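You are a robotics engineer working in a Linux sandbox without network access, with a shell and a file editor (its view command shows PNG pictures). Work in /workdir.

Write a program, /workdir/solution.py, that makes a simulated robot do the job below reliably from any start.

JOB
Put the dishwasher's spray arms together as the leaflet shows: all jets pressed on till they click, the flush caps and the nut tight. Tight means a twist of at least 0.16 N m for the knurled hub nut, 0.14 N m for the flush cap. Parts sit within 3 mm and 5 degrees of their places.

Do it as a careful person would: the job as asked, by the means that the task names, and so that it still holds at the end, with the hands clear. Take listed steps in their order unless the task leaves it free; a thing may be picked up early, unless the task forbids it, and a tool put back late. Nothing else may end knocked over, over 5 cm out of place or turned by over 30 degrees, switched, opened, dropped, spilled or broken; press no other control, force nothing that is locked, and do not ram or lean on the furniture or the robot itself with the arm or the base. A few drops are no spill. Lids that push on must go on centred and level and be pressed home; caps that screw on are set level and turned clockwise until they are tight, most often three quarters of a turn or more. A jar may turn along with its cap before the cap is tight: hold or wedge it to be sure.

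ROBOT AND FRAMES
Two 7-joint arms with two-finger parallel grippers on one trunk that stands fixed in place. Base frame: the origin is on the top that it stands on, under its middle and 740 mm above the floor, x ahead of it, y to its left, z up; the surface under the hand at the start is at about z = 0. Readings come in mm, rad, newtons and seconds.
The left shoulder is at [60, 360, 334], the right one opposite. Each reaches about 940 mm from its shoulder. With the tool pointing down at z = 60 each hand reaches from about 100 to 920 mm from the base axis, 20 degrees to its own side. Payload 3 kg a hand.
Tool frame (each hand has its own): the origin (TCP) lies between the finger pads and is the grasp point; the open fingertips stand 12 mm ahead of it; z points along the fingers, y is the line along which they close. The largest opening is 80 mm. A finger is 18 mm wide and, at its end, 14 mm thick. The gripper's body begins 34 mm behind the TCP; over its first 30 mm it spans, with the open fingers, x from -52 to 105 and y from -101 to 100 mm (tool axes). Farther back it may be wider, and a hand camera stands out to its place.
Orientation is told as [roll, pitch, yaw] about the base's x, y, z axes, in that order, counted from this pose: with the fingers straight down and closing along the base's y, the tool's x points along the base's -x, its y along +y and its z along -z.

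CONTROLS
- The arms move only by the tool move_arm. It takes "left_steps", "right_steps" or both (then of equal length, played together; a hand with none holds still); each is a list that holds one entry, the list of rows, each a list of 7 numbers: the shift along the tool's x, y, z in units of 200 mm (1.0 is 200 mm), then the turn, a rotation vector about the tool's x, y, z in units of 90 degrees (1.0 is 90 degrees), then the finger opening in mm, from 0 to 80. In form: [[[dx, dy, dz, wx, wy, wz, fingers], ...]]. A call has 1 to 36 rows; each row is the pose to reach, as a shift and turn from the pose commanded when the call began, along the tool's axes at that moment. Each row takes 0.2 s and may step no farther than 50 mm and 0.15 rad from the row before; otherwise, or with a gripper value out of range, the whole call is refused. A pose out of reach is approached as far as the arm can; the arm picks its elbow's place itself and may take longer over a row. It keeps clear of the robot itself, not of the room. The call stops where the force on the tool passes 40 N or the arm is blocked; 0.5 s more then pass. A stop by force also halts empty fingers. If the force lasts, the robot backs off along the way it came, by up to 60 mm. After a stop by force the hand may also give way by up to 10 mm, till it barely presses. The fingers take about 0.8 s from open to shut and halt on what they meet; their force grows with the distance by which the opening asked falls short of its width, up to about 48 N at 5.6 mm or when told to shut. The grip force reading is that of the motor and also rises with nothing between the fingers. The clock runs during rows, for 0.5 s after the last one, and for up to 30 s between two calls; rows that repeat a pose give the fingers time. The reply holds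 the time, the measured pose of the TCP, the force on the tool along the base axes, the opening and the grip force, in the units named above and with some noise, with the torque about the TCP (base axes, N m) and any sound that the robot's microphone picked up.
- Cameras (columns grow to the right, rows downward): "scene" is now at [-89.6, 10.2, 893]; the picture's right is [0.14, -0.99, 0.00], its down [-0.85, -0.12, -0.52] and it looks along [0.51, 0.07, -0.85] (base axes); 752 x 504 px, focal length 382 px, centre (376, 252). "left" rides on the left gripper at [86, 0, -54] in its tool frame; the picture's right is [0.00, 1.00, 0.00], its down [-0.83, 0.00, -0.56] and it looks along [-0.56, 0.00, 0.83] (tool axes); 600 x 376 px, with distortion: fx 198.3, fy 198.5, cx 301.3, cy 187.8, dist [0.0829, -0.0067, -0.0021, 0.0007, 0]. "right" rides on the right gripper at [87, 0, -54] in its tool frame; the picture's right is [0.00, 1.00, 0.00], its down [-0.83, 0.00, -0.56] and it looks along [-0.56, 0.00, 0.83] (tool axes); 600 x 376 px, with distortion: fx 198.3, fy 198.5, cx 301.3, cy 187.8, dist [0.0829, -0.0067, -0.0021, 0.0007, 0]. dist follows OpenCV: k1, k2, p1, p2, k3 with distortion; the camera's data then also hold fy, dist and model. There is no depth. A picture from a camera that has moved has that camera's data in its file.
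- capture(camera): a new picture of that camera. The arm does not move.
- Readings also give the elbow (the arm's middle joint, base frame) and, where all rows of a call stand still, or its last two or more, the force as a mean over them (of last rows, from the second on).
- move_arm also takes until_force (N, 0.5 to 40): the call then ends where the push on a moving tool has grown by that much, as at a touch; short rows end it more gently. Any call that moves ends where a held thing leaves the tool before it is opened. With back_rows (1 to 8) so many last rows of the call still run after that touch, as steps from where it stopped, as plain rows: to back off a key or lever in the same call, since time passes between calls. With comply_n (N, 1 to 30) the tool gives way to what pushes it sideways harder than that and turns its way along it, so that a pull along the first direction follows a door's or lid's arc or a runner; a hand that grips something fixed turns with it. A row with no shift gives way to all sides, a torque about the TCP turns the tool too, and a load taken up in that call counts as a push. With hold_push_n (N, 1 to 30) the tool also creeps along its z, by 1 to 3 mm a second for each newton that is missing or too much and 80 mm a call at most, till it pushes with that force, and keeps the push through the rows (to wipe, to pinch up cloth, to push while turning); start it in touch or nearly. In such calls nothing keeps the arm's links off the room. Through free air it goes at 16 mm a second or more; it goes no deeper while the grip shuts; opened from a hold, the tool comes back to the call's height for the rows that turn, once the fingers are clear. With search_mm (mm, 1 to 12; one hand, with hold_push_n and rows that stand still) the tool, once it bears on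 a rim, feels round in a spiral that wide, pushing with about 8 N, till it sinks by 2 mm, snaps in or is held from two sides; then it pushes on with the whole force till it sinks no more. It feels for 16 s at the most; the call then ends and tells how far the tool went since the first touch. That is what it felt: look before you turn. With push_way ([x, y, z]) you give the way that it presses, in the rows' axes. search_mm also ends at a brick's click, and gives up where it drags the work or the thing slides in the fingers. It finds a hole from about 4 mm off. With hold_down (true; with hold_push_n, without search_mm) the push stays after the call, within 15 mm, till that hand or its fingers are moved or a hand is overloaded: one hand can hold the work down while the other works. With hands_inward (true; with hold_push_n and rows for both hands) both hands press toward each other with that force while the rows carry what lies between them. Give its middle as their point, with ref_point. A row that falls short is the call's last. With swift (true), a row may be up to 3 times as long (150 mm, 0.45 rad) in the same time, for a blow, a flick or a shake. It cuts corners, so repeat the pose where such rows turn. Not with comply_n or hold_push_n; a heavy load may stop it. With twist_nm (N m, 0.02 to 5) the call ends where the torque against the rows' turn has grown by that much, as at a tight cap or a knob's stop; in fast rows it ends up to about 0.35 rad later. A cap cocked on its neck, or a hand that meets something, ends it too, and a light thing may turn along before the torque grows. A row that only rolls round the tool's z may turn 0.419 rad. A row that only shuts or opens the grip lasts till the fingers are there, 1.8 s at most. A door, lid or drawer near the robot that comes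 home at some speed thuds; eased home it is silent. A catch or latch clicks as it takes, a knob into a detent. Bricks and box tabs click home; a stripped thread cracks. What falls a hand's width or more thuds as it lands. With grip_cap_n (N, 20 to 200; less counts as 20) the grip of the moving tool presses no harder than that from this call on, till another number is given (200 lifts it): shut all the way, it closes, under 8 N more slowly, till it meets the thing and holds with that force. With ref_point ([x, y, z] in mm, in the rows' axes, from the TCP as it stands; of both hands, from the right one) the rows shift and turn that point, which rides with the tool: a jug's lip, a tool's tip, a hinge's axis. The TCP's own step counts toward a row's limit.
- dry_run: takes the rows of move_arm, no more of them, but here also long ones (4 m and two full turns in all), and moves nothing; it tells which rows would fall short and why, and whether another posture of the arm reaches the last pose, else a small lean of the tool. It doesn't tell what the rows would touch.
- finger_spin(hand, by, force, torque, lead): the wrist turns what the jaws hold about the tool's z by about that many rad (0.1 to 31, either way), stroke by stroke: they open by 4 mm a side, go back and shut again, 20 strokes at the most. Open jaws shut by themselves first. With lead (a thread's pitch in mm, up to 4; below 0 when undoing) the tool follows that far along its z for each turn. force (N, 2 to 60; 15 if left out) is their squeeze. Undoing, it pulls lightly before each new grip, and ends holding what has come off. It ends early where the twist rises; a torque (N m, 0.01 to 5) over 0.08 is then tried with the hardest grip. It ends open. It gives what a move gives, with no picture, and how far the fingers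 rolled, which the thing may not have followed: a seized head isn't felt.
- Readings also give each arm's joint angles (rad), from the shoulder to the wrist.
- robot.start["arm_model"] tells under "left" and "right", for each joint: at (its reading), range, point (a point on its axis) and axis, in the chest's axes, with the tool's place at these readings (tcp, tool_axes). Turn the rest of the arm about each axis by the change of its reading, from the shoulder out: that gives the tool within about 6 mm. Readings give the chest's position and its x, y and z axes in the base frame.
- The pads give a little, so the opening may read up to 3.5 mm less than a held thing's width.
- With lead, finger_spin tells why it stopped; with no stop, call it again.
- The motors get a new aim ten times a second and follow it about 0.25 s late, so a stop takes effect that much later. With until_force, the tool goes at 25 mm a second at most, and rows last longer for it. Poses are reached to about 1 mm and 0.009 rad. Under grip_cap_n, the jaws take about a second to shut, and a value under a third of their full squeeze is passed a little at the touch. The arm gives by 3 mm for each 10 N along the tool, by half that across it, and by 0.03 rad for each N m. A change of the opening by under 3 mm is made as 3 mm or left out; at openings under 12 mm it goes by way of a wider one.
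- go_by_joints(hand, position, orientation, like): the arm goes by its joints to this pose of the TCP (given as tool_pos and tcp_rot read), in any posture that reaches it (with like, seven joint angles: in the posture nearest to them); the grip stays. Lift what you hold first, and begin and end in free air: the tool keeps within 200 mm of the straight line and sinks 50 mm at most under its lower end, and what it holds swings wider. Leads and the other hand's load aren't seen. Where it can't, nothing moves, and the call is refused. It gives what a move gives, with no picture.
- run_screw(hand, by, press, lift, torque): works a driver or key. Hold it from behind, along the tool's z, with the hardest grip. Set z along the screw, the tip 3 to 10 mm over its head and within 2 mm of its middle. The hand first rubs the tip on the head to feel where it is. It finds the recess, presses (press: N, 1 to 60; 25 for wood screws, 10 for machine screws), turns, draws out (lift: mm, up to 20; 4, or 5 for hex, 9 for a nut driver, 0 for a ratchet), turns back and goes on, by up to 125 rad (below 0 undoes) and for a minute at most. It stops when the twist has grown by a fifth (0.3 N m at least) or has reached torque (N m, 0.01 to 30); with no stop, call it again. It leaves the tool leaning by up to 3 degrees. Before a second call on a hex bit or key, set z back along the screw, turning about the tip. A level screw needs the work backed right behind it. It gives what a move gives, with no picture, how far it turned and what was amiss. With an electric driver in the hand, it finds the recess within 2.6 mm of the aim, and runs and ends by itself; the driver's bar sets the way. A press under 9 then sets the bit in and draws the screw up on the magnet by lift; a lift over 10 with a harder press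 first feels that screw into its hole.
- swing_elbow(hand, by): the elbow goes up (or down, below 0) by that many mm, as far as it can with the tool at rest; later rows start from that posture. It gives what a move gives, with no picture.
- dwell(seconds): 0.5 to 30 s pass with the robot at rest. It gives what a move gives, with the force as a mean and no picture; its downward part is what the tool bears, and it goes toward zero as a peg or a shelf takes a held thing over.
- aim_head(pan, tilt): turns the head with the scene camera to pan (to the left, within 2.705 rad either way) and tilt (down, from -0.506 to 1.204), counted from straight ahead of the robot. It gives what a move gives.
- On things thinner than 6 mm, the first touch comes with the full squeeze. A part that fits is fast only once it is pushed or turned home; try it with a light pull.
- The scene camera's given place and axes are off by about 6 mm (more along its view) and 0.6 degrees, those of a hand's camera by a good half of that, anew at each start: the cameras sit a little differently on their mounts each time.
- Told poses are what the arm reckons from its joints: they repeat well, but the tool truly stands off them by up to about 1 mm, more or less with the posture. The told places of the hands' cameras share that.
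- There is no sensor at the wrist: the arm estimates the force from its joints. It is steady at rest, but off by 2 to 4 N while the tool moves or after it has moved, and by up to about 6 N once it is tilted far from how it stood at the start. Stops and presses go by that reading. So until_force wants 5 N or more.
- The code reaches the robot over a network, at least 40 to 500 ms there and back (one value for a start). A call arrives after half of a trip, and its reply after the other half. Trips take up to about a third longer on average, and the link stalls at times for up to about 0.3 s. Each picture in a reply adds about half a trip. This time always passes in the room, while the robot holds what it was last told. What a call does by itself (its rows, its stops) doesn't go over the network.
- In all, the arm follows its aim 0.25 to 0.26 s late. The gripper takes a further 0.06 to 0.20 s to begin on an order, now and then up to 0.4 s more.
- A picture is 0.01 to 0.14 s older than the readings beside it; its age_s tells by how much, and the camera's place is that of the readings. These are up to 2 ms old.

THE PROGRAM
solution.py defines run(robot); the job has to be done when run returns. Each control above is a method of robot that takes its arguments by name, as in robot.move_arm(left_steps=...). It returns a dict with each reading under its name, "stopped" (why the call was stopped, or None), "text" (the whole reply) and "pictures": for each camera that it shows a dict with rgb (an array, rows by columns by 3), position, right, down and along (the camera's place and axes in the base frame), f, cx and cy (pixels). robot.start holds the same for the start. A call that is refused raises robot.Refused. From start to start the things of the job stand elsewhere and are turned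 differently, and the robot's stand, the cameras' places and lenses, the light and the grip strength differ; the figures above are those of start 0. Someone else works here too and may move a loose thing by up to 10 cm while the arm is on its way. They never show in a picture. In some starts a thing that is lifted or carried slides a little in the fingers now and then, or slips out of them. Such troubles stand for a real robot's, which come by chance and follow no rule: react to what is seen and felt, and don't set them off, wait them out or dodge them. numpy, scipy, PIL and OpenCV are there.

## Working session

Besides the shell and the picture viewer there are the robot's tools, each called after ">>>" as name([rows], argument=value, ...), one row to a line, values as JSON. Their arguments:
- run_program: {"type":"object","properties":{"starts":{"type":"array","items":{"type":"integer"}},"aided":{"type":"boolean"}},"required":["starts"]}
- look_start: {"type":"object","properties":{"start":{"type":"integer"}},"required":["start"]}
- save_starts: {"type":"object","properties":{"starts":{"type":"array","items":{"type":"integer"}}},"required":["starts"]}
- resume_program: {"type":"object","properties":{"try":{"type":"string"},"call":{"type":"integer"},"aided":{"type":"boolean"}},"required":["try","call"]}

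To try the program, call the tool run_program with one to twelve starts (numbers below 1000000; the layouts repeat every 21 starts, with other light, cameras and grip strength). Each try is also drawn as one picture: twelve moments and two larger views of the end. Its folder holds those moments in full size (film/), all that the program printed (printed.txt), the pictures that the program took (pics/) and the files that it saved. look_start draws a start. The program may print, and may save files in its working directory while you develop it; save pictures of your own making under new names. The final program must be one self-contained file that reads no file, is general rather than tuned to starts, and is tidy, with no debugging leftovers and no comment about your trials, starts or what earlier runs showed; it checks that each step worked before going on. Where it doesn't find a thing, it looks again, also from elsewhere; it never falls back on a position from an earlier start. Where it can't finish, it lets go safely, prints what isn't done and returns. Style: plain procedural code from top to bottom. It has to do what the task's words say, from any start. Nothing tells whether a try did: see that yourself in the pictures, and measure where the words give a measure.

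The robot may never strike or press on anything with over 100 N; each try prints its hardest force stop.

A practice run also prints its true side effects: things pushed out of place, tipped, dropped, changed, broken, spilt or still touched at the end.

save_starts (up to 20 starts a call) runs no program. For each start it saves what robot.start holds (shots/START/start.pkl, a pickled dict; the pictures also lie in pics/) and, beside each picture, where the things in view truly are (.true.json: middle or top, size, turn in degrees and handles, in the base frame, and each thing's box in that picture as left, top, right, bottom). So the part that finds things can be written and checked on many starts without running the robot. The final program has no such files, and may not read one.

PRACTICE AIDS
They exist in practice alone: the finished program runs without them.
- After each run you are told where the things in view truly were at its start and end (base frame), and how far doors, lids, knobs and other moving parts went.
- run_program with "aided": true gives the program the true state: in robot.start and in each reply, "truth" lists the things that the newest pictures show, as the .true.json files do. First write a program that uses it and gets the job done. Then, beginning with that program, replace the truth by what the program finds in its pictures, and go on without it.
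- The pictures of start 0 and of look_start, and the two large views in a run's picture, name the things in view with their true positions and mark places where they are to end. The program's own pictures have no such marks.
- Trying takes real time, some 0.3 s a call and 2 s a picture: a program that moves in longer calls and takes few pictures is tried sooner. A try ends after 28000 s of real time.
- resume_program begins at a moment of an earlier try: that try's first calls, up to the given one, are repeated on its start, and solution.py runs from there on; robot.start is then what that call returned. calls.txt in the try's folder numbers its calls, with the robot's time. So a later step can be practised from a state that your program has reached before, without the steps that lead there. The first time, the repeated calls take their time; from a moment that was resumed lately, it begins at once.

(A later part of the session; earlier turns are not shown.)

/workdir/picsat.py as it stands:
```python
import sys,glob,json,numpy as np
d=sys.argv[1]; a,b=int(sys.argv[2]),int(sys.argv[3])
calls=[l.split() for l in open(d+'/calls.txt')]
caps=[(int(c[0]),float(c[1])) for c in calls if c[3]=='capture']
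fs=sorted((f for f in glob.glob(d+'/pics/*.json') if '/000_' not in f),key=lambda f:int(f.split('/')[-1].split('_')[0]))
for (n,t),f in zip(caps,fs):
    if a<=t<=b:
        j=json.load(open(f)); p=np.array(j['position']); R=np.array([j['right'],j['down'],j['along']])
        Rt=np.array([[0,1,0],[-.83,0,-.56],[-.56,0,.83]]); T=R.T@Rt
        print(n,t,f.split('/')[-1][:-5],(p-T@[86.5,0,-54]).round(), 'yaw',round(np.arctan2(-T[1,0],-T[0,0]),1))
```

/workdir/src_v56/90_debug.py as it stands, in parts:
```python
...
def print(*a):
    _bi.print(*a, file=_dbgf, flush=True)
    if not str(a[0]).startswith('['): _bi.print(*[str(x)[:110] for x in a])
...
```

>>> run_program(starts=[176,177,178,179,180,181,182,183,184,185,186,187], aided=false)

```text
start 176: the program ran to its end; ended at 1547 s after 1059 calls; force stops 3, the hardest at 40 N; side effects: none; picture: runs/056_start176/film.png
truly, at the start (base frame, mm): wash arm middle [441.0, -38.0, 34.0], turned -93.0 degrees; hub seal middle [338.0, -418.0, 14.0], turned -88.0 degrees; rinse arm middle [447.0, -337.0, 15.0], turned -88.0 degrees; bearing washer middle [392.0, -416.0, 14.0], turned -88.0 degrees; knurled hub nut middle [450.0, -414.0, 11.0], turned -88.0 degrees; blue wash jet middle [316.0, 380.0, 13.0], turned -85.0 degrees; blue wash jet middle [525.0, 183.0, 9.0], turned 20.0 degrees; blue wash jet middle [373.0, 385.0, 13.0], turned -85.0 degrees; blue wash jet middle [380.0, 292.0, 13.0], turned 132.0 degrees; blue wash jet middle [430.0, 390.0, 13.0], turned -85.0 degrees; blue wash jet middle [540.0, 226.0, 9.0], turned 9.0 degrees; flush cap middle [510.0, -412.0, 11.0], turned -88.0 degrees; flush cap middle [568.0, -410.0, 11.0], turned -88.0 degrees; red rinse jet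 middle [488.0, 395.0, 13.0], turned -85.0 degrees; white rinse jet middle [531.0, 303.0, 13.0], turned 160.0 degrees; white rinse jet middle [545.0, 399.0, 13.0], turned -85.0 degrees
truly, at the end (base frame, mm): wash arm middle [438.0, -38.0, 34.0], turned -95.0 degrees; rinse arm middle [439.0, -38.0, 43.0], turned -95.0 degrees; bearing washer middle [439.0, -38.0, 50.0], turned -89.0 degrees; knurled hub nut middle [438.0, -38.0, 59.0], turned -87.0 degrees; blue wash jet middle [429.0, -150.0, 29.0], turned -83.0 degrees; blue wash jet middle [451.0, 115.0, 29.0], turned 19.0 degrees; blue wash jet middle [433.0, -108.0, 29.0], turned -86.0 degrees; blue wash jet middle [426.0, -192.0, 29.0], turned 133.0 degrees; blue wash jet middle [444.0, 32.0, 29.0], turned -85.0 degrees; blue wash jet middle [447.0, 73.0, 29.0], turned 10.0 degrees; flush cap middle [422.0, -246.0, 27.0], turned -89.0 degrees; flush cap middle [455.0, 169.0, 27.0], turned -89.0 degrees; red rinse jet middle [562.0, -48.0, 56.0], turned -85.0 degrees; white rinse jet middle [510.0, -44.0, 56.0], turned 155.0 degrees; white rinse jet middle [367.0, -32.0, 56.0], turned -86.0 degrees; red rinse jet middle [315.0, -28.0, 56.0], turned -19.0 degrees
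press on the blue jet at -112 mm: the blue jet is no longer where it was seen
put on the hub seal: the right hand did not get to [438. -37. 110.]: stopped in row 2 (right hand): the force on the tool passed its limit at 40 N (the readings are from after the stop); the commanded pose is now the measured one
put on the hub seal: the right hand did not get to [437. -37. 110.]: stopped in row 2 (right hand): the force on the tool passed its limit at 40 N (the readings are from after the stop); the commanded pose is now the measured one
The spray arms are assembled.

start 177: the program ran to its end; ended at 1624 s after 1075 calls; force stops 0; side effects: none; picture: runs/056_start177/film.png
truly, at the start (base frame, mm): wash arm middle [454.0, 109.0, 34.0], turned -87.0 degrees; hub seal middle [344.0, -264.0, 14.0], turned -88.0 degrees; rinse arm middle [454.0, -184.0, 15.0], turned -88.0 degrees; bearing washer middle [398.0, -263.0, 14.0], turned -88.0 degrees; knurled hub nut middle [456.0, -261.0, 11.0], turned -88.0 degrees; blue wash jet middle [325.0, 510.0, 13.0], turned -90.0 degrees; blue wash jet middle [336.0, 419.0, 13.0], turned -5.0 degrees; blue wash jet middle [382.0, 510.0, 13.0], turned -90.0 degrees; blue wash jet middle [537.0, 454.0, 13.0], turned -31.0 degrees; blue wash jet middle [440.0, 510.0, 13.0], turned -90.0 degrees; blue wash jet middle [418.0, 439.0, 13.0], turned 73.0 degrees; flush cap middle [516.0, -259.0, 11.0], turned -88.0 degrees; flush cap middle [574.0, -258.0, 11.0], turned -88.0 degrees; red rinse jet middle [497.0, 510.0, 13.0], turned -90.0 degrees; white rinse jet middle [395.0, 403.0, 13.0], turned 15.0 degrees; white rinse jet middle [555.0, 510.0, 13.0], turned -90.0 degrees
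truly, at the end (base frame, mm): wash arm middle [451.0, 116.0, 34.0], turned -89.0 degrees; rinse arm middle [451.0, 116.0, 43.0], turned -89.0 degrees; bearing washer middle [451.0, 116.0, 50.0], turned -89.0 degrees; knurled hub nut middle [451.0, 116.0, 59.0], turned -88.0 degrees; blue wash jet middle [449.0, 186.0, 29.0], turned -106.0 degrees; blue wash jet middle [449.0, 228.0, 29.0], turned -7.0 degrees; blue wash jet middle [452.0, 46.0, 29.0], turned -90.0 degrees; blue wash jet middle [448.0, 270.0, 29.0], turned -25.0 degrees; blue wash jet middle [453.0, 4.0, 29.0], turned -91.0 degrees; blue wash jet middle [454.0, -38.0, 29.0], turned 68.0 degrees; flush cap middle [455.0, -92.0, 27.0], turned -88.0 degrees; flush cap middle [447.0, 323.0, 27.0], turned -72.0 degrees; red rinse jet middle [575.0, 118.0, 56.0], turned -91.0 degrees; white rinse jet middle [379.0, 114.0, 56.0], turned 13.0 degrees; white rinse jet middle [523.0, 117.0, 56.0], turned -90.0 degrees; red rinse jet middle [327.0, 113.0, 56.0], turned 14.0 degrees
press on the blue jet at 154 mm: the blue jet is no longer where it was seen
The spray arms are assembled.

start 178: the program ran to its end; ended at 1336 s after 1074 calls; force stops 0; side effects: none; picture: runs/056_start178/film.png
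truly, at the start (base frame, mm): wash arm middle [452.0, 120.0, 34.0], turned -85.0 degrees; hub seal middle [363.0, -264.0, 14.0], turned -92.0 degrees; rinse arm middle [477.0, -190.0, 15.0], turned -92.0 degrees; bearing washer middle [416.0, -265.0, 14.0], turned -92.0 degrees; knurled hub nut middle [474.0, -267.0, 11.0], turned -92.0 degrees; blue wash jet middle [325.0, 510.0, 13.0], turned -90.0 degrees; blue wash jet middle [324.0, 367.0, 9.0], turned 30.0 degrees; blue wash jet middle [383.0, 510.0, 13.0], turned -90.0 degrees; blue wash jet middle [369.0, 452.0, 13.0], turned 142.0 degrees; blue wash jet middle [440.0, 510.0, 13.0], turned -90.0 degrees; blue wash jet middle [517.0, 408.0, 13.0], turned 179.0 degrees; flush cap middle [534.0, -269.0, 11.0], turned -92.0 degrees; flush cap middle [592.0, -271.0, 11.0], turned -92.0 degrees; red rinse jet middle [498.0, 510.0, 13.0], turned -90.0 degrees; white rinse jet middle [403.0, 404.0, 13.0], turned -153.0 degrees; white rinse jet middle [555.0, 510.0, 13.0], turned -90.0 degrees
truly, at the end (base frame, mm): wash arm middle [447.0, 124.0, 34.0], turned -83.0 degrees; rinse arm middle [447.0, 124.0, 43.0], turned -83.0 degrees; bearing washer middle [447.0, 124.0, 50.0], turned -91.0 degrees; knurled hub nut middle [447.0, 124.0, 59.0], turned -92.0 degrees; blue wash jet middle [434.0, 236.0, 29.0], turned -90.0 degrees; blue wash jet middle [430.0, 277.0, 29.0], turned 117.0 degrees; blue wash jet middle [460.0, 13.0, 29.0], turned -90.0 degrees; blue wash jet middle [465.0, -29.0, 29.0], turned 143.0 degrees; blue wash jet middle [455.0, 55.0, 29.0], turned -89.0 degrees; blue wash jet middle [439.0, 194.0, 29.0], turned 180.0 degrees; flush cap middle [471.0, -82.0, 27.0], turned -92.0 degrees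; flush cap middle [424.0, 331.0, 27.0], turned -90.0 degrees; red rinse jet middle [570.0, 138.0, 56.0], turned -90.0 degrees; white rinse jet middle [375.0, 116.0, 56.0], turned -152.0 degrees; white rinse jet middle [518.0, 132.0, 56.0], turned -89.0 degrees; red rinse jet middle [324.0, 110.0, 56.0], turned -125.0 degrees
press on the blue jet at 154 mm: the grip missed the blue jet
put on the left flush cap: the flush cap is no longer where it was seen
The spray arms are assembled.

start 179: the program ran to its end; ended at 1677 s after 1042 calls; force stops 2, the hardest at 40 N; side effects: none; picture: runs/056_start179/film.png
truly, at the start (base frame, mm): wash arm middle [471.0, 68.0, 34.0], turned -92.0 degrees; hub seal middle [336.0, -308.0, 14.0], turned -89.0 degrees; rinse arm middle [446.0, -229.0, 15.0], turned -89.0 degrees; bearing washer middle [390.0, -307.0, 14.0], turned -89.0 degrees; knurled hub nut middle [448.0, -306.0, 11.0], turned -89.0 degrees; blue wash jet middle [325.0, 460.0, 13.0], turned -90.0 degrees; blue wash jet middle [437.0, 382.0, 13.0], turned 104.0 degrees; blue wash jet middle [383.0, 460.0, 13.0], turned -90.0 degrees; blue wash jet middle [370.0, 317.0, 9.0], turned 82.0 degrees; blue wash jet middle [440.0, 460.0, 13.0], turned -90.0 degrees; blue wash jet middle [533.0, 409.0, 13.0], turned -171.0 degrees; flush cap middle [508.0, -305.0, 11.0], turned -89.0 degrees; flush cap middle [566.0, -304.0, 11.0], turned -89.0 degrees; red rinse jet middle [498.0, 460.0, 13.0], turned -90.0 degrees; white rinse jet middle [554.0, 297.0, 9.0], turned -125.0 degrees; white rinse jet middle [555.0, 460.0, 13.0], turned -90.0 degrees
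truly, at the end (base frame, mm): wash arm middle [469.0, 60.0, 34.0], turned -92.0 degrees; rinse arm middle [469.0, 60.0, 43.0], turned -92.0 degrees; bearing washer middle [469.0, 60.0, 50.0], turned -87.0 degrees; knurled hub nut middle [469.0, 60.0, 59.0], turned -88.0 degrees; blue wash jet middle [471.0, 130.0, 29.0], turned -89.0 degrees; blue wash jet middle [465.0, -94.0, 29.0], turned 104.0 degrees; blue wash jet middle [467.0, -10.0, 29.0], turned -89.0 degrees; blue wash jet middle [472.0, 172.0, 29.0], turned 172.0 degrees; blue wash jet middle [466.0, -52.0, 29.0], turned -90.0 degrees; blue wash jet middle [473.0, 214.0, 29.0], turned -170.0 degrees; flush cap middle [463.0, -148.0, 27.0], turned -87.0 degrees; flush cap middle [475.0, 268.0, 27.0], turned -87.0 degrees; red rinse jet middle [593.0, 57.0, 56.0], turned -91.0 degrees; white rinse jet middle [541.0, 58.0, 56.0], turned -125.0 degrees; white rinse jet middle [397.0, 62.0, 56.0], turned -90.0 degrees; red rinse jet middle [345.0, 63.0, 56.0], turned -167.0 degrees
press on the blue jet at 112 mm: the grip missed the blue jet
The spray arms are assembled.

start 180: the program ran to its end; ended at 1314 s after 1060 calls; force stops 1, the hardest at 40 N; side effects: none; picture: runs/056_start180/film.png
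truly, at the start (base frame, mm): wash arm middle [492.0, 120.0, 34.0], turned -91.0 degrees; hub seal middle [361.0, -264.0, 14.0], turned -87.0 degrees; rinse arm middle [469.0, -182.0, 15.0], turned -87.0 degrees; bearing washer middle [415.0, -262.0, 14.0], turned -87.0 degrees; knurled hub nut middle [473.0, -259.0, 11.0], turned -87.0 degrees; blue wash jet middle [325.0, 510.0, 13.0], turned -90.0 degrees; blue wash jet middle [394.0, 459.0, 13.0], turned 30.0 degrees; blue wash jet middle [383.0, 510.0, 13.0], turned -90.0 degrees; blue wash jet middle [576.0, 270.0, 9.0], turned -134.0 degrees; blue wash jet middle [440.0, 510.0, 13.0], turned -90.0 degrees; blue wash jet middle [440.0, 440.0, 13.0], turned -90.0 degrees; flush cap middle [533.0, -256.0, 11.0], turned -87.0 degrees; flush cap middle [591.0, -254.0, 11.0], turned -87.0 degrees; red rinse jet middle [498.0, 510.0, 13.0], turned -90.0 degrees; white rinse jet middle [335.0, 366.0, 9.0], turned 175.0 degrees; white rinse jet middle [555.0, 510.0, 13.0], turned -90.0 degrees
truly, at the end (base frame, mm): wash arm middle [487.0, 119.0, 34.0], turned -92.0 degrees; rinse arm middle [487.0, 119.0, 43.0], turned -91.0 degrees; bearing washer middle [487.0, 119.0, 50.0], turned -87.0 degrees; knurled hub nut middle [487.0, 119.0, 59.0], turned -88.0 degrees; blue wash jet middle [491.0, 231.0, 29.0], turned -91.0 degrees; blue wash jet middle [481.0, -35.0, 29.0], turned 29.0 degrees; blue wash jet middle [489.0, 189.0, 29.0], turned -90.0 degrees; blue wash jet middle [492.0, 273.0, 29.0], turned -135.0 degrees; blue wash jet middle [484.0, 49.0, 29.0], turned -90.0 degrees; blue wash jet middle [483.0, 7.0, 29.0], turned -99.0 degrees; flush cap middle [479.0, -89.0, 27.0], turned -98.0 degrees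; flush cap middle [494.0, 327.0, 27.0], turned -86.0 degrees; red rinse jet middle [611.0, 116.0, 56.0], turned -90.0 degrees; white rinse jet middle [415.0, 120.0, 56.0], turned -96.0 degrees; white rinse jet middle [559.0, 117.0, 56.0], turned -90.0 degrees; red rinse jet middle [363.0, 122.0, 56.0], turned -157.0 degrees
press on the blue jet at -112 mm: the blue jet is no longer where it was seen
press on the white jet at -72 mm: the grip missed the white jet
The spray arms are assembled.

start 181: the program ran to its end; ended at 1821 s after 1043 calls; force stops 0; side effects: none; picture: runs/056_start181/film.png
truly, at the start (base frame, mm): wash arm middle [425.0, 9.0, 34.0], turned -95.0 degrees; hub seal middle [377.0, -372.0, 14.0], turned -89.0 degrees; rinse arm middle [487.0, -293.0, 15.0], turned -89.0 degrees; bearing washer middle [431.0, -371.0, 14.0], turned -89.0 degrees; knurled hub nut middle [489.0, -370.0, 11.0], turned -89.0 degrees; blue wash jet middle [339.0, 413.0, 13.0], turned -88.0 degrees; blue wash jet middle [407.0, 347.0, 13.0], turned 157.0 degrees; blue wash jet middle [396.0, 415.0, 13.0], turned -88.0 degrees; blue wash jet middle [455.0, 281.0, 9.0], turned 146.0 degrees; blue wash jet middle [454.0, 418.0, 13.0], turned -88.0 degrees; blue wash jet middle [598.0, 252.0, 9.0], turned -11.0 degrees; flush cap middle [549.0, -368.0, 11.0], turned -89.0 degrees; flush cap middle [607.0, -367.0, 11.0], turned -89.0 degrees; red rinse jet middle [511.0, 420.0, 13.0], turned -88.0 degrees; white rinse jet middle [558.0, 225.0, 9.0], turned 116.0 degrees; white rinse jet middle [568.0, 422.0, 13.0], turned -88.0 degrees
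truly, at the end (base frame, mm): wash arm middle [424.0, 6.0, 34.0], turned -96.0 degrees; rinse arm middle [423.0, 6.0, 43.0], turned -96.0 degrees; bearing washer middle [423.0, 6.0, 50.0], turned -87.0 degrees; knurled hub nut middle [424.0, 6.0, 59.0], turned -88.0 degrees; blue wash jet middle [434.0, 118.0, 29.0], turned -87.0 degrees; blue wash jet middle [409.0, -147.0, 29.0], turned 156.0 degrees; blue wash jet middle [413.0, -105.0, 29.0], turned -87.0 degrees; blue wash jet middle [430.0, 76.0, 29.0], turned -121.0 degrees; blue wash jet middle [417.0, -64.0, 29.0], turned -88.0 degrees; blue wash jet middle [438.0, 159.0, 29.0], turned -12.0 degrees; flush cap middle [404.0, -201.0, 27.0], turned -89.0 degrees; flush cap middle [443.0, 213.0, 27.0], turned -89.0 degrees; red rinse jet middle [546.0, -6.0, 56.0], turned -88.0 degrees; white rinse jet middle [495.0, -1.0, 56.0], turned 116.0 degrees; white rinse jet middle [351.0, 13.0, 56.0], turned -87.0 degrees; red rinse jet middle [300.0, 19.0, 56.0], turned -154.0 degrees
press on the blue jet at 70 mm: the grip missed the blue jet
The spray arms are assembled.

start 182: the program ran to its end; ended at 1297 s after 1017 calls; force stops 0; side effects: none; picture: runs/056_start182/film.png
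truly, at the start (base frame, mm): wash arm middle [464.0, 110.0, 34.0], turned -87.0 degrees; hub seal middle [345.0, -273.0, 14.0], turned -90.0 degrees; rinse arm middle [457.0, -196.0, 15.0], turned -90.0 degrees; bearing washer middle [399.0, -273.0, 14.0], turned -90.0 degrees; knurled hub nut middle [457.0, -273.0, 11.0], turned -90.0 degrees; blue wash jet middle [330.0, 538.0, 13.0], turned -88.0 degrees; blue wash jet middle [327.0, 432.0, 13.0], turned 144.0 degrees; blue wash jet middle [387.0, 539.0, 13.0], turned -88.0 degrees; blue wash jet middle [580.0, 307.0, 9.0], turned 178.0 degrees; blue wash jet middle [445.0, 541.0, 13.0], turned -88.0 degrees; blue wash jet middle [444.0, 444.0, 13.0], turned 24.0 degrees; flush cap middle [517.0, -273.0, 11.0], turned -90.0 degrees; flush cap middle [575.0, -273.0, 11.0], turned -90.0 degrees; red rinse jet middle [502.0, 543.0, 13.0], turned -88.0 degrees; white rinse jet middle [365.0, 379.0, 9.0], turned -89.0 degrees; white rinse jet middle [560.0, 545.0, 13.0], turned -88.0 degrees
truly, at the end (base frame, mm): wash arm middle [464.0, 110.0, 34.0], turned -88.0 degrees; rinse arm middle [465.0, 110.0, 43.0], turned -88.0 degrees; bearing washer middle [465.0, 110.0, 50.0], turned -88.0 degrees; knurled hub nut middle [464.0, 110.0, 59.0], turned -90.0 degrees; blue wash jet middle [462.0, 180.0, 29.0], turned -84.0 degrees; blue wash jet middle [459.0, 264.0, 29.0], turned 144.0 degrees; blue wash jet middle [467.0, 40.0, 29.0], turned -88.0 degrees; blue wash jet middle [461.0, 222.0, 29.0], turned 177.0 degrees; blue wash jet middle [468.0, -2.0, 29.0], turned -88.0 degrees; blue wash jet middle [470.0, -44.0, 29.0], turned 24.0 degrees; flush cap middle [471.0, -98.0, 27.0], turned -91.0 degrees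; flush cap middle [457.0, 318.0, 27.0], turned -90.0 degrees; red rinse jet middle [589.0, 115.0, 56.0], turned -89.0 degrees; white rinse jet middle [393.0, 108.0, 56.0], turned -69.0 degrees; white rinse jet middle [537.0, 113.0, 56.0], turned -89.0 degrees; red rinse jet middle [341.0, 106.0, 56.0], turned 167.0 degrees
truly, parts that move: salad spinner lid turns from 0 (shut) to 105 (open) degrees: -0 at the start, -0 to -0 on the way, -0 at the end
press on the blue jet at 70 mm: the blue jet slipped out of the fingers
The spray arms are assembled.

start 183: the program ran to its end; ended at 1487 s after 1098 calls; force stops 0; side effects: none; picture: runs/056_start183/film.png
truly, at the start (base frame, mm): wash arm middle [447.0, 17.0, 34.0], turned -95.0 degrees; hub seal middle [328.0, -360.0, 14.0], turned -90.0 degrees; rinse arm middle [440.0, -283.0, 15.0], turned -90.0 degrees; bearing washer middle [382.0, -360.0, 14.0], turned -90.0 degrees; knurled hub nut middle [440.0, -360.0, 11.0], turned -90.0 degrees; blue wash jet middle [325.0, 410.0, 13.0], turned -90.0 degrees; blue wash jet middle [440.0, 278.0, 9.0], turned 170.0 degrees; blue wash jet middle [383.0, 410.0, 13.0], turned -90.0 degrees; blue wash jet middle [421.0, 356.0, 13.0], turned -69.0 degrees; blue wash jet middle [440.0, 410.0, 13.0], turned -90.0 degrees; blue wash jet middle [574.0, 230.0, 9.0], turned 60.0 degrees; flush cap middle [500.0, -360.0, 11.0], turned -90.0 degrees; flush cap middle [558.0, -360.0, 11.0], turned -90.0 degrees; red rinse jet middle [498.0, 410.0, 13.0], turned -90.0 degrees; white rinse jet middle [532.0, 279.0, 9.0], turned -16.0 degrees; white rinse jet middle [555.0, 410.0, 13.0], turned -90.0 degrees
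truly, at the end (base frame, mm): wash arm middle [445.0, 13.0, 34.0], turned -96.0 degrees; rinse arm middle [445.0, 13.0, 43.0], turned -96.0 degrees; bearing washer middle [444.0, 13.0, 50.0], turned -89.0 degrees; knurled hub nut middle [445.0, 13.0, 59.0], turned -90.0 degrees; blue wash jet middle [452.0, 83.0, 29.0], turned -91.0 degrees; blue wash jet middle [457.0, 125.0, 29.0], turned -101.0 degrees; blue wash jet middle [437.0, -56.0, 29.0], turned -91.0 degrees; blue wash jet middle [427.0, -140.0, 29.0], turned -70.0 degrees; blue wash jet middle [432.0, -98.0, 29.0], turned -91.0 degrees; blue wash jet middle [462.0, 166.0, 29.0], turned 60.0 degrees; flush cap middle [421.0, -193.0, 27.0], turned -90.0 degrees; flush cap middle [468.0, 220.0, 27.0], turned -98.0 degrees; red rinse jet middle [321.0, 26.0, 56.0], turned -90.0 degrees; white rinse jet middle [516.0, 6.0, 56.0], turned 74.0 degrees; white rinse jet middle [373.0, 20.0, 56.0], turned -90.0 degrees; red rinse jet middle [568.0, 1.0, 56.0], turned -30.0 degrees
press on the blue jet at 112 mm: the grip missed the blue jet
put on the left flush cap: the flush cap is no longer where it was seen
press on the white jet at 72 mm: the grip missed the white jet
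The spray arms are assembled.

start 184: the program ran to its end; ended at 1364 s after 1064 calls; force stops 0; side effects: none; picture: runs/056_start184/film.png
truly, at the start (base frame, mm): wash arm middle [457.0, 16.0, 34.0], turned -90.0 degrees; hub seal middle [360.0, -371.0, 14.0], turned -90.0 degrees; rinse arm middle [472.0, -294.0, 15.0], turned -90.0 degrees; bearing washer middle [414.0, -371.0, 14.0], turned -90.0 degrees; knurled hub nut middle [472.0, -371.0, 11.0], turned -90.0 degrees; blue wash jet middle [352.0, 430.0, 13.0], turned -83.0 degrees; blue wash jet middle [531.0, 151.0, 9.0], turned -10.0 degrees; blue wash jet middle [409.0, 437.0, 13.0], turned -83.0 degrees; blue wash jet middle [386.0, 353.0, 13.0], turned -83.0 degrees; blue wash jet middle [466.0, 445.0, 13.0], turned -83.0 degrees; blue wash jet middle [432.0, 280.0, 9.0], turned -70.0 degrees; flush cap middle [532.0, -372.0, 11.0], turned -90.0 degrees; flush cap middle [590.0, -372.0, 11.0], turned -90.0 degrees; red rinse jet middle [523.0, 452.0, 13.0], turned -83.0 degrees; white rinse jet middle [593.0, 220.0, 9.0], turned 15.0 degrees; white rinse jet middle [580.0, 459.0, 13.0], turned -83.0 degrees
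truly, at the end (base frame, mm): wash arm middle [454.0, 16.0, 34.0], turned -90.0 degrees; rinse arm middle [455.0, 16.0, 43.0], turned -90.0 degrees; bearing washer middle [454.0, 17.0, 50.0], turned -90.0 degrees; knurled hub nut middle [454.0, 16.0, 59.0], turned -91.0 degrees; blue wash jet middle [454.0, 86.0, 29.0], turned -82.0 degrees; blue wash jet middle [454.0, 170.0, 29.0], turned -10.0 degrees; blue wash jet middle [455.0, -54.0, 29.0], turned -82.0 degrees; blue wash jet middle [455.0, -138.0, 29.0], turned -82.0 degrees; blue wash jet middle [454.0, 128.0, 29.0], turned -83.0 degrees; blue wash jet middle [455.0, -96.0, 29.0], turned -66.0 degrees; flush cap middle [455.0, -192.0, 27.0], turned -90.0 degrees; flush cap middle [454.0, 224.0, 27.0], turned -88.0 degrees; red rinse jet middle [579.0, 16.0, 56.0], turned -83.0 degrees; white rinse jet middle [527.0, 16.0, 56.0], turned 15.0 degrees; white rinse jet middle [383.0, 16.0, 56.0], turned -83.0 degrees; red rinse jet middle [331.0, 16.0, 56.0], turned 118.0 degrees
press on the blue jet at -112 mm: the blue jet is no longer where it was seen
The spray arms are assembled.

start 185: the program ran to its end; ended at 1630 s after 1038 calls; force stops 0; side effects: none; picture: runs/056_start185/film.png
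truly, at the start (base frame, mm): wash arm middle [492.0, 114.0, 34.0], turned -89.0 degrees; hub seal middle [344.0, -257.0, 14.0], turned -93.0 degrees; rinse arm middle [460.0, -186.0, 15.0], turned -93.0 degrees; bearing washer middle [398.0, -260.0, 14.0], turned -93.0 degrees; knurled hub nut middle [456.0, -263.0, 11.0], turned -93.0 degrees; blue wash jet middle [321.0, 536.0, 13.0], turned -92.0 degrees; blue wash jet middle [540.0, 455.0, 13.0], turned -126.0 degrees; blue wash jet middle [378.0, 533.0, 13.0], turned -92.0 degrees; blue wash jet middle [356.0, 374.0, 9.0], turned 176.0 degrees; blue wash jet middle [436.0, 531.0, 13.0], turned -92.0 degrees; blue wash jet middle [496.0, 452.0, 13.0], turned 80.0 degrees; flush cap middle [516.0, -267.0, 11.0], turned -93.0 degrees; flush cap middle [574.0, -270.0, 11.0], turned -93.0 degrees; red rinse jet middle [493.0, 529.0, 13.0], turned -92.0 degrees; white rinse jet middle [589.0, 260.0, 9.0], turned -91.0 degrees; white rinse jet middle [550.0, 527.0, 13.0], turned -92.0 degrees
truly, at the end (base frame, mm): wash arm middle [492.0, 114.0, 34.0], turned -89.0 degrees; rinse arm middle [492.0, 114.0, 43.0], turned -89.0 degrees; bearing washer middle [492.0, 114.0, 50.0], turned -86.0 degrees; knurled hub nut middle [492.0, 114.0, 59.0], turned -93.0 degrees; blue wash jet middle [493.0, 2.0, 29.0], turned -94.0 degrees; blue wash jet middle [491.0, 226.0, 29.0], turned -125.0 degrees; blue wash jet middle [494.0, -40.0, 29.0], turned -93.0 degrees; blue wash jet middle [490.0, 268.0, 29.0], turned 174.0 degrees; blue wash jet middle [493.0, 44.0, 29.0], turned -92.0 degrees; blue wash jet middle [491.0, 184.0, 29.0], turned 80.0 degrees; flush cap middle [494.0, -94.0, 27.0], turned -94.0 degrees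; flush cap middle [490.0, 322.0, 27.0], turned -92.0 degrees; red rinse jet middle [616.0, 116.0, 56.0], turned -92.0 degrees; white rinse jet middle [564.0, 115.0, 56.0], turned -91.0 degrees; white rinse jet middle [420.0, 114.0, 56.0], turned -92.0 degrees; red rinse jet middle [368.0, 113.0, 56.0], turned 19.0 degrees
The spray arms are assembled.

start 186: the program ran to its end; ended at 1279 s after 1013 calls; force stops 0; side effects: none; picture: runs/056_start186/film.png
truly, at the start (base frame, mm): wash arm middle [462.0, 121.0, 34.0], turned -95.0 degrees; hub seal middle [343.0, -269.0, 14.0], turned -91.0 degrees; rinse arm middle [456.0, -194.0, 15.0], turned -91.0 degrees; bearing washer middle [397.0, -270.0, 14.0], turned -91.0 degrees; knurled hub nut middle [455.0, -271.0, 11.0], turned -91.0 degrees; blue wash jet middle [353.0, 527.0, 13.0], turned -94.0 degrees; blue wash jet middle [467.0, 420.0, 13.0], turned 102.0 degrees; blue wash jet middle [410.0, 523.0, 13.0], turned -94.0 degrees; blue wash jet middle [341.0, 423.0, 13.0], turned -101.0 degrees; blue wash jet middle [467.0, 518.0, 13.0], turned -94.0 degrees; blue wash jet middle [563.0, 334.0, 9.0], turned 56.0 degrees; flush cap middle [515.0, -272.0, 11.0], turned -91.0 degrees; flush cap middle [573.0, -273.0, 11.0], turned -91.0 degrees; red rinse jet middle [525.0, 514.0, 13.0], turned -94.0 degrees; white rinse jet middle [392.0, 436.0, 13.0], turned -7.0 degrees; white rinse jet middle [582.0, 510.0, 13.0], turned -94.0 degrees
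truly, at the end (base frame, mm): wash arm middle [460.0, 122.0, 34.0], turned -96.0 degrees; rinse arm middle [461.0, 122.0, 43.0], turned -96.0 degrees; bearing washer middle [460.0, 122.0, 50.0], turned -91.0 degrees; knurled hub nut middle [460.0, 122.0, 59.0], turned -91.0 degrees; blue wash jet middle [450.0, 10.0, 29.0], turned -95.0 degrees; blue wash jet middle [467.0, 191.0, 29.0], turned 101.0 degrees; blue wash jet middle [446.0, -32.0, 29.0], turned -95.0 degrees; blue wash jet middle [454.0, 52.0, 29.0], turned -98.0 degrees; blue wash jet middle [471.0, 233.0, 29.0], turned -96.0 degrees; blue wash jet middle [475.0, 275.0, 29.0], turned 56.0 degrees; flush cap middle [440.0, -85.0, 27.0], turned -91.0 degrees; flush cap middle [480.0, 329.0, 27.0], turned -108.0 degrees; red rinse jet middle [337.0, 135.0, 56.0], turned -94.0 degrees; white rinse jet middle [389.0, 130.0, 56.0], turned -10.0 degrees; white rinse jet middle [532.0, 114.0, 56.0], turned -96.0 degrees; red rinse jet middle [584.0, 108.0, 56.0], turned 159.0 degrees
press on the blue jet at -70 mm: the blue jet is no longer where it was seen
The spray arms are assembled.

start 187: the program ran to its end; ended at 1278 s after 1031 calls; force stops 0; side effects: none; picture: runs/056_start187/film.png
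truly, at the start (base frame, mm): wash arm middle [425.0, -75.0, 34.0], turned -95.0 degrees; hub seal middle [359.0, -468.0, 14.0], turned -90.0 degrees; rinse arm middle [471.0, -391.0, 15.0], turned -90.0 degrees; bearing washer middle [413.0, -468.0, 14.0], turned -90.0 degrees; knurled hub nut middle [471.0, -468.0, 11.0], turned -90.0 degrees; blue wash jet middle [319.0, 359.0, 13.0], turned -93.0 degrees; blue wash jet middle [459.0, 255.0, 13.0], turned -105.0 degrees; blue wash jet middle [376.0, 355.0, 13.0], turned -93.0 degrees; blue wash jet middle [536.0, 255.0, 13.0], turned 96.0 degrees; blue wash jet middle [433.0, 352.0, 13.0], turned -93.0 degrees; blue wash jet middle [536.0, 123.0, 9.0], turned -89.0 degrees; flush cap middle [531.0, -468.0, 11.0], turned -90.0 degrees; flush cap middle [589.0, -468.0, 11.0], turned -90.0 degrees; white rinse jet middle [568.0, 75.0, 9.0], turned -143.0 degrees; white rinse jet middle [548.0, 345.0, 13.0], turned -93.0 degrees; red rinse jet middle [557.0, 176.0, 9.0], turned -140.0 degrees
truly, at the end (base frame, mm): wash arm middle [420.0, -75.0, 34.0], turned -96.0 degrees; rinse arm middle [419.0, -75.0, 43.0], turned -96.0 degrees; bearing washer middle [420.0, -74.0, 50.0], turned -90.0 degrees; knurled hub nut middle [420.0, -75.0, 59.0], turned -90.0 degrees; blue wash jet middle [435.0, 79.0, 29.0], turned -93.0 degrees; blue wash jet middle [405.0, -228.0, 29.0], turned -102.0 degrees; blue wash jet middle [431.0, 37.0, 29.0], turned -93.0 degrees; blue wash jet middle [409.0, -186.0, 29.0], turned 97.0 degrees; blue wash jet middle [427.0, -5.0, 29.0], turned -104.0 degrees; blue wash jet middle [413.0, -144.0, 29.0], turned -89.0 degrees; flush cap middle [400.0, -282.0, 27.0], turned -91.0 degrees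; flush cap middle [441.0, 132.0, 27.0], turned -91.0 degrees; red rinse jet middle [543.0, -88.0, 56.0], turned -93.0 degrees; white rinse jet middle [491.0, -82.0, 56.0], turned -143.0 degrees; white rinse jet middle [348.0, -67.0, 56.0], turned -94.0 degrees; red rinse jet middle [296.0, -61.0, 56.0], turned -140.0 degrees
press on the blue jet at 70 mm: the blue jet slipped out of the fingers
The spray arms are assembled.
```

```bash
cd /workdir && cmp solution.py final_v56.py && cmp solution.py runs/056_start176/solution.py && echo "solution.py is the tested file"; python picsat.py runs/056_start176 850 1060 | grep right
```

```text
solution.py is the tested file
587 855.1 640_right [436. -38.  65.] yaw 0.0
592 863.0 645_right [437. -37. 111.] yaw 0.0
600 880.6 653_right [436. -37. 109.] yaw -0.0
608 898.1 662_right [439. -37. 109.] yaw -0.0
614 910.3 668_right [ 400. -396.  130.] yaw -0.0
617 913.8 671_right [ 400. -337.  130.] yaw -0.0
620 916.7 674_right [ 445. -338.   95.] yaw -0.0
627 929.4 681_right [437. -38. 111.] yaw 0.0
632 935.8 686_right [437. -37.  75.] yaw -0.1
637 943.4 691_right [437. -38. 111.] yaw -0.0
643 954.5 698_right [ 399. -396.  129.] yaw -0.0
646 957.5 701_right [ 400. -336.  131.] yaw 0.0
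649 960.5 704_right [ 390. -417.   95.] yaw -0.0
652 965.7 707_right [ 390. -416.   37.] yaw -0.0
658 975.8 713_right [436. -37. 110.] yaw 0.0
661 980.6 716_right [438. -37.  66.] yaw -0.0
666 985.9 721_right [438. -37. 110.] yaw -0.0
672 996.5 727_right [ 399. -397.  131.] yaw 0.0
675 999.5 731_right [ 399. -336.  131.] yaw 0.0
678 1002.8 734_right [ 449. -415.   95.] yaw 0.0
682 1008.7 738_right [ 448. -414.   39.] yaw 0.0
688 1018.4 744_right [437. -37. 112.] yaw -0.0
691 1022.2 747_right [436. -37.  87.] yaw -0.0
697 1029.9 753_right [436. -38. 110.] yaw -0.0
```

View /workdir/runs/056_start176/film.png

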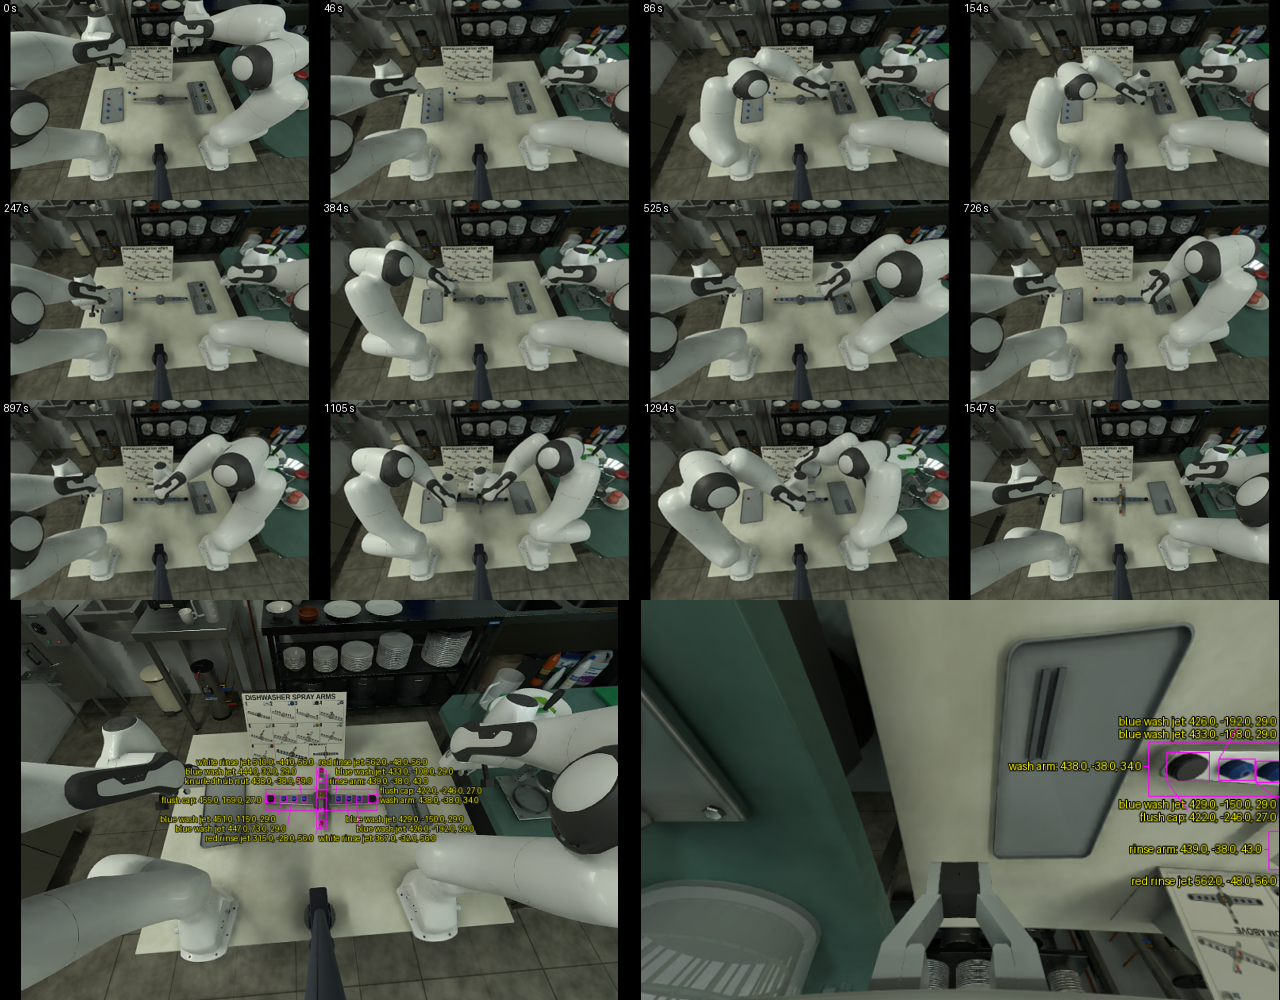

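```bash
cd /workdir && cmp solution.py final_v56.py && echo same && wc -l solution.py && python3 -m py_compile solution.py && echo compiles && grep -nE "truth|open\(|imread|pickle|imwrite|np\.save|np\.load" solution.py | head; ls runs/056_start176 | head -20; ls runs/056_start176/pics | tail -20; tail -40 runs/056_start176/printed.txt
```

```text
same
1437 solution.py
compiles
calls.txt
film
film.png
pics
printed.txt
solution.py
944_left.json
944_left.png
947_left.json
947_left.png
950_left.json
950_left.png
953_left.json
953_left.png
959_left.json
959_left.png
967_left.json
967_left.png
970_left.json
970_left.png
978_left.json
978_left.png
995_left.json
995_left.png
998_left.json
998_left.png
press on the blue jet at -112 mm: the blue jet is no longer where it was seen
put on the hub seal: the right hand did not get to [438. -37. 110.]: stopped in row 2 (right hand): the force on the tool passed its limit at 40 N (the readings are from after the stop); the commanded pose is now the measured one
put on the hub seal: the right hand did not get to [437. -37. 110.]: stopped in row 2 (right hand): the force on the tool passed its limit at 40 N (the readings are from after the stop); the commanded pose is now the measured one
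The spray arms are assembled.
```

```bash
cd /workdir && for d in runs/056_start*; do echo "== $d"; cat $d/printed.txt | cut -c1-200 | tail -15; done
```

```text
== runs/056_start176
press on the blue jet at -112 mm: the blue jet is no longer where it was seen
put on the hub seal: the right hand did not get to [438. -37. 110.]: stopped in row 2 (right hand): the force on the tool passed its limit at 40 N (the readings are from after the stop); the commanded
put on the hub seal: the right hand did not get to [437. -37. 110.]: stopped in row 2 (right hand): the force on the tool passed its limit at 40 N (the readings are from after the stop); the commanded
The spray arms are assembled.
== runs/056_start177
press on the blue jet at 154 mm: the blue jet is no longer where it was seen
The spray arms are assembled.
== runs/056_start178
press on the blue jet at 154 mm: the grip missed the blue jet
put on the left flush cap: the flush cap is no longer where it was seen
The spray arms are assembled.
== runs/056_start179
press on the blue jet at 112 mm: the grip missed the blue jet
The spray arms are assembled.
== runs/056_start180
press on the blue jet at -112 mm: the blue jet is no longer where it was seen
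press on the white jet at -72 mm: the grip missed the white jet
The spray arms are assembled.
== runs/056_start181
press on the blue jet at 70 mm: the grip missed the blue jet
The spray arms are assembled.
== runs/056_start182
press on the blue jet at 70 mm: the blue jet slipped out of the fingers
The spray arms are assembled.
== runs/056_start183
press on the blue jet at 112 mm: the grip missed the blue jet
put on the left flush cap: the flush cap is no longer where it was seen
press on the white jet at 72 mm: the grip missed the white jet
The spray arms are assembled.
== runs/056_start184
press on the blue jet at -112 mm: the blue jet is no longer where it was seen
The spray arms are assembled.
== runs/056_start185
The spray arms are assembled.
== runs/056_start186
press on the blue jet at -70 mm: the blue jet is no longer where it was seen
The spray arms are assembled.
== runs/056_start187
press on the blue jet at 70 mm: the blue jet slipped out of the fingers
The spray arms are assembled.
```

```bash
cd /workdir && python3 - <<'E'
from PIL import Image, ImageDraw
import glob,os
fs=sorted(glob.glob('runs/056_start176/pics/*_right.png'))
sel=[f for f in fs if 630<=int(os.path.basename(f).split('_')[0])<=700]
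print(sel)
sel=sel[-6:]
W=Image.new('RGB',(1800,376*2))
for i,f in enumerate(sel):
    im=Image.open(f).convert('RGB'); ImageDraw.Draw(im).text((5,5),os.path.basename(f),fill=(255,0,0))
    W.paste(im,((i%3)*600,(i//3)*376))
W.save('/tmp/seal176.png')
E
sed -n 630,690p runs/056_start176/calls.txt | cut -c1-220
```

```text
['runs/056_start176/pics/632_right.png', 'runs/056_start176/pics/640_right.png', 'runs/056_start176/pics/645_right.png', 'runs/056_start176/pics/653_right.png', 'runs/056_start176/pics/662_right.png', 'runs/056_start176/pics/668_right.png', 'runs/056_start176/pics/671_right.png', 'runs/056_start176/pics/674_right.png', 'runs/056_start176/pics/681_right.png', 'runs/056_start176/pics/686_right.png', 'runs/056_start176/pics/691_right.png', 'runs/056_start176/pics/698_right.png']
630 934.3 s move_arm
631 935.5 s dwell
632 935.8 s capture
633 938.9 s move_arm
634 940.5 s move_arm
635 941.8 s move_arm
636 943.1 s dwell
637 943.4 s capture
638 946.5 s move_arm
639 948.6 s move_arm
640 949.7 s move_arm
641 953.0 s move_arm
642 954.3 s dwell
643 954.5 s capture
644 956.0 s move_arm
645 957.3 s dwell
646 957.5 s capture
647 959.0 s move_arm
648 960.2 s dwell
649 960.5 s capture
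650 964.2 s move_arm
651 965.5 s dwell
652 965.7 s capture
653 967.8 s move_arm
654 969.8 s move_arm
655 971.2 s move_arm
656 974.3 s move_arm
657 975.6 s dwell
658 975.8 s capture
659 979.1 s move_arm
660 980.4 s dwell
661 980.6 s capture
662 982.2 s move_arm
663 983.3 s move_arm
664 984.4 s move_arm
665 985.6 s dwell
666 985.9 s capture
667 988.8 s move_arm
668 990.7 s move_arm
669 991.8 s move_arm
670 995.0 s move_arm
671 996.3 s dwell
672 996.5 s capture
673 997.9 s move_arm
674 999.2 s dwell
675 999.5 s capture
676 1001.3 s move_arm
677 1002.5 s dwell
678 1002.8 s capture
679 1006.3 s move_arm
680 1007.2 s move_arm
681 1008.5 s dwell
682 1008.7 s capture
683 1011.1 s move_arm
684 1012.4 s move_arm
685 1013.8 s move_arm
686 1016.9 s move_arm
687 1018.1 s dwell
688 1018.4 s capture
689 1020.7 s move_arm
690 1022.0 s dwell
```

View /tmp/seal176.png

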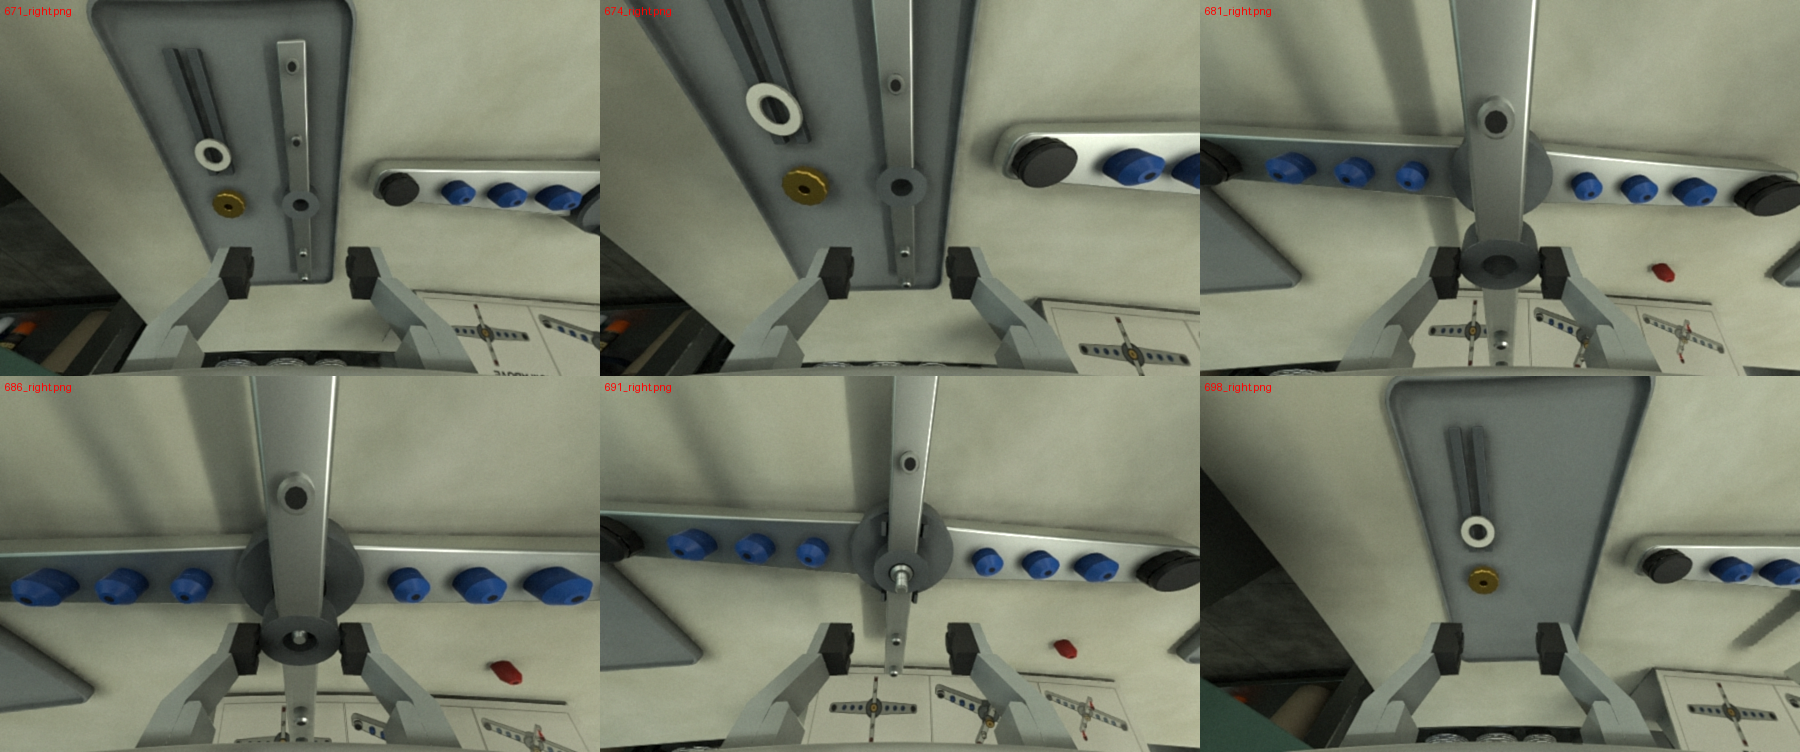

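```bash
cd /workdir && python3 - <<'E'
from PIL import Image, ImageDraw
import glob,os
fs=sorted(glob.glob('runs/056_start176/pics/*_right.png'))
sel=[f for f in fs if 605<=int(os.path.basename(f).split('_')[0])<=668]
print(sel)
sel=sel[-9:]
W=Image.new('RGB',(1800,376*3))
for i,f in enumerate(sel):
    im=Image.open(f).convert('RGB'); ImageDraw.Draw(im).text((5,5),os.path.basename(f),fill=(255,0,0))
    W.paste(im,((i%3)*600,(i//3)*376))
W.save('/tmp/seal176.png')
E
```

```text
['runs/056_start176/pics/613_right.png', 'runs/056_start176/pics/616_right.png', 'runs/056_start176/pics/619_right.png', 'runs/056_start176/pics/626_right.png', 'runs/056_start176/pics/632_right.png', 'runs/056_start176/pics/640_right.png', 'runs/056_start176/pics/645_right.png', 'runs/056_start176/pics/653_right.png', 'runs/056_start176/pics/662_right.png', 'runs/056_start176/pics/668_right.png']
```

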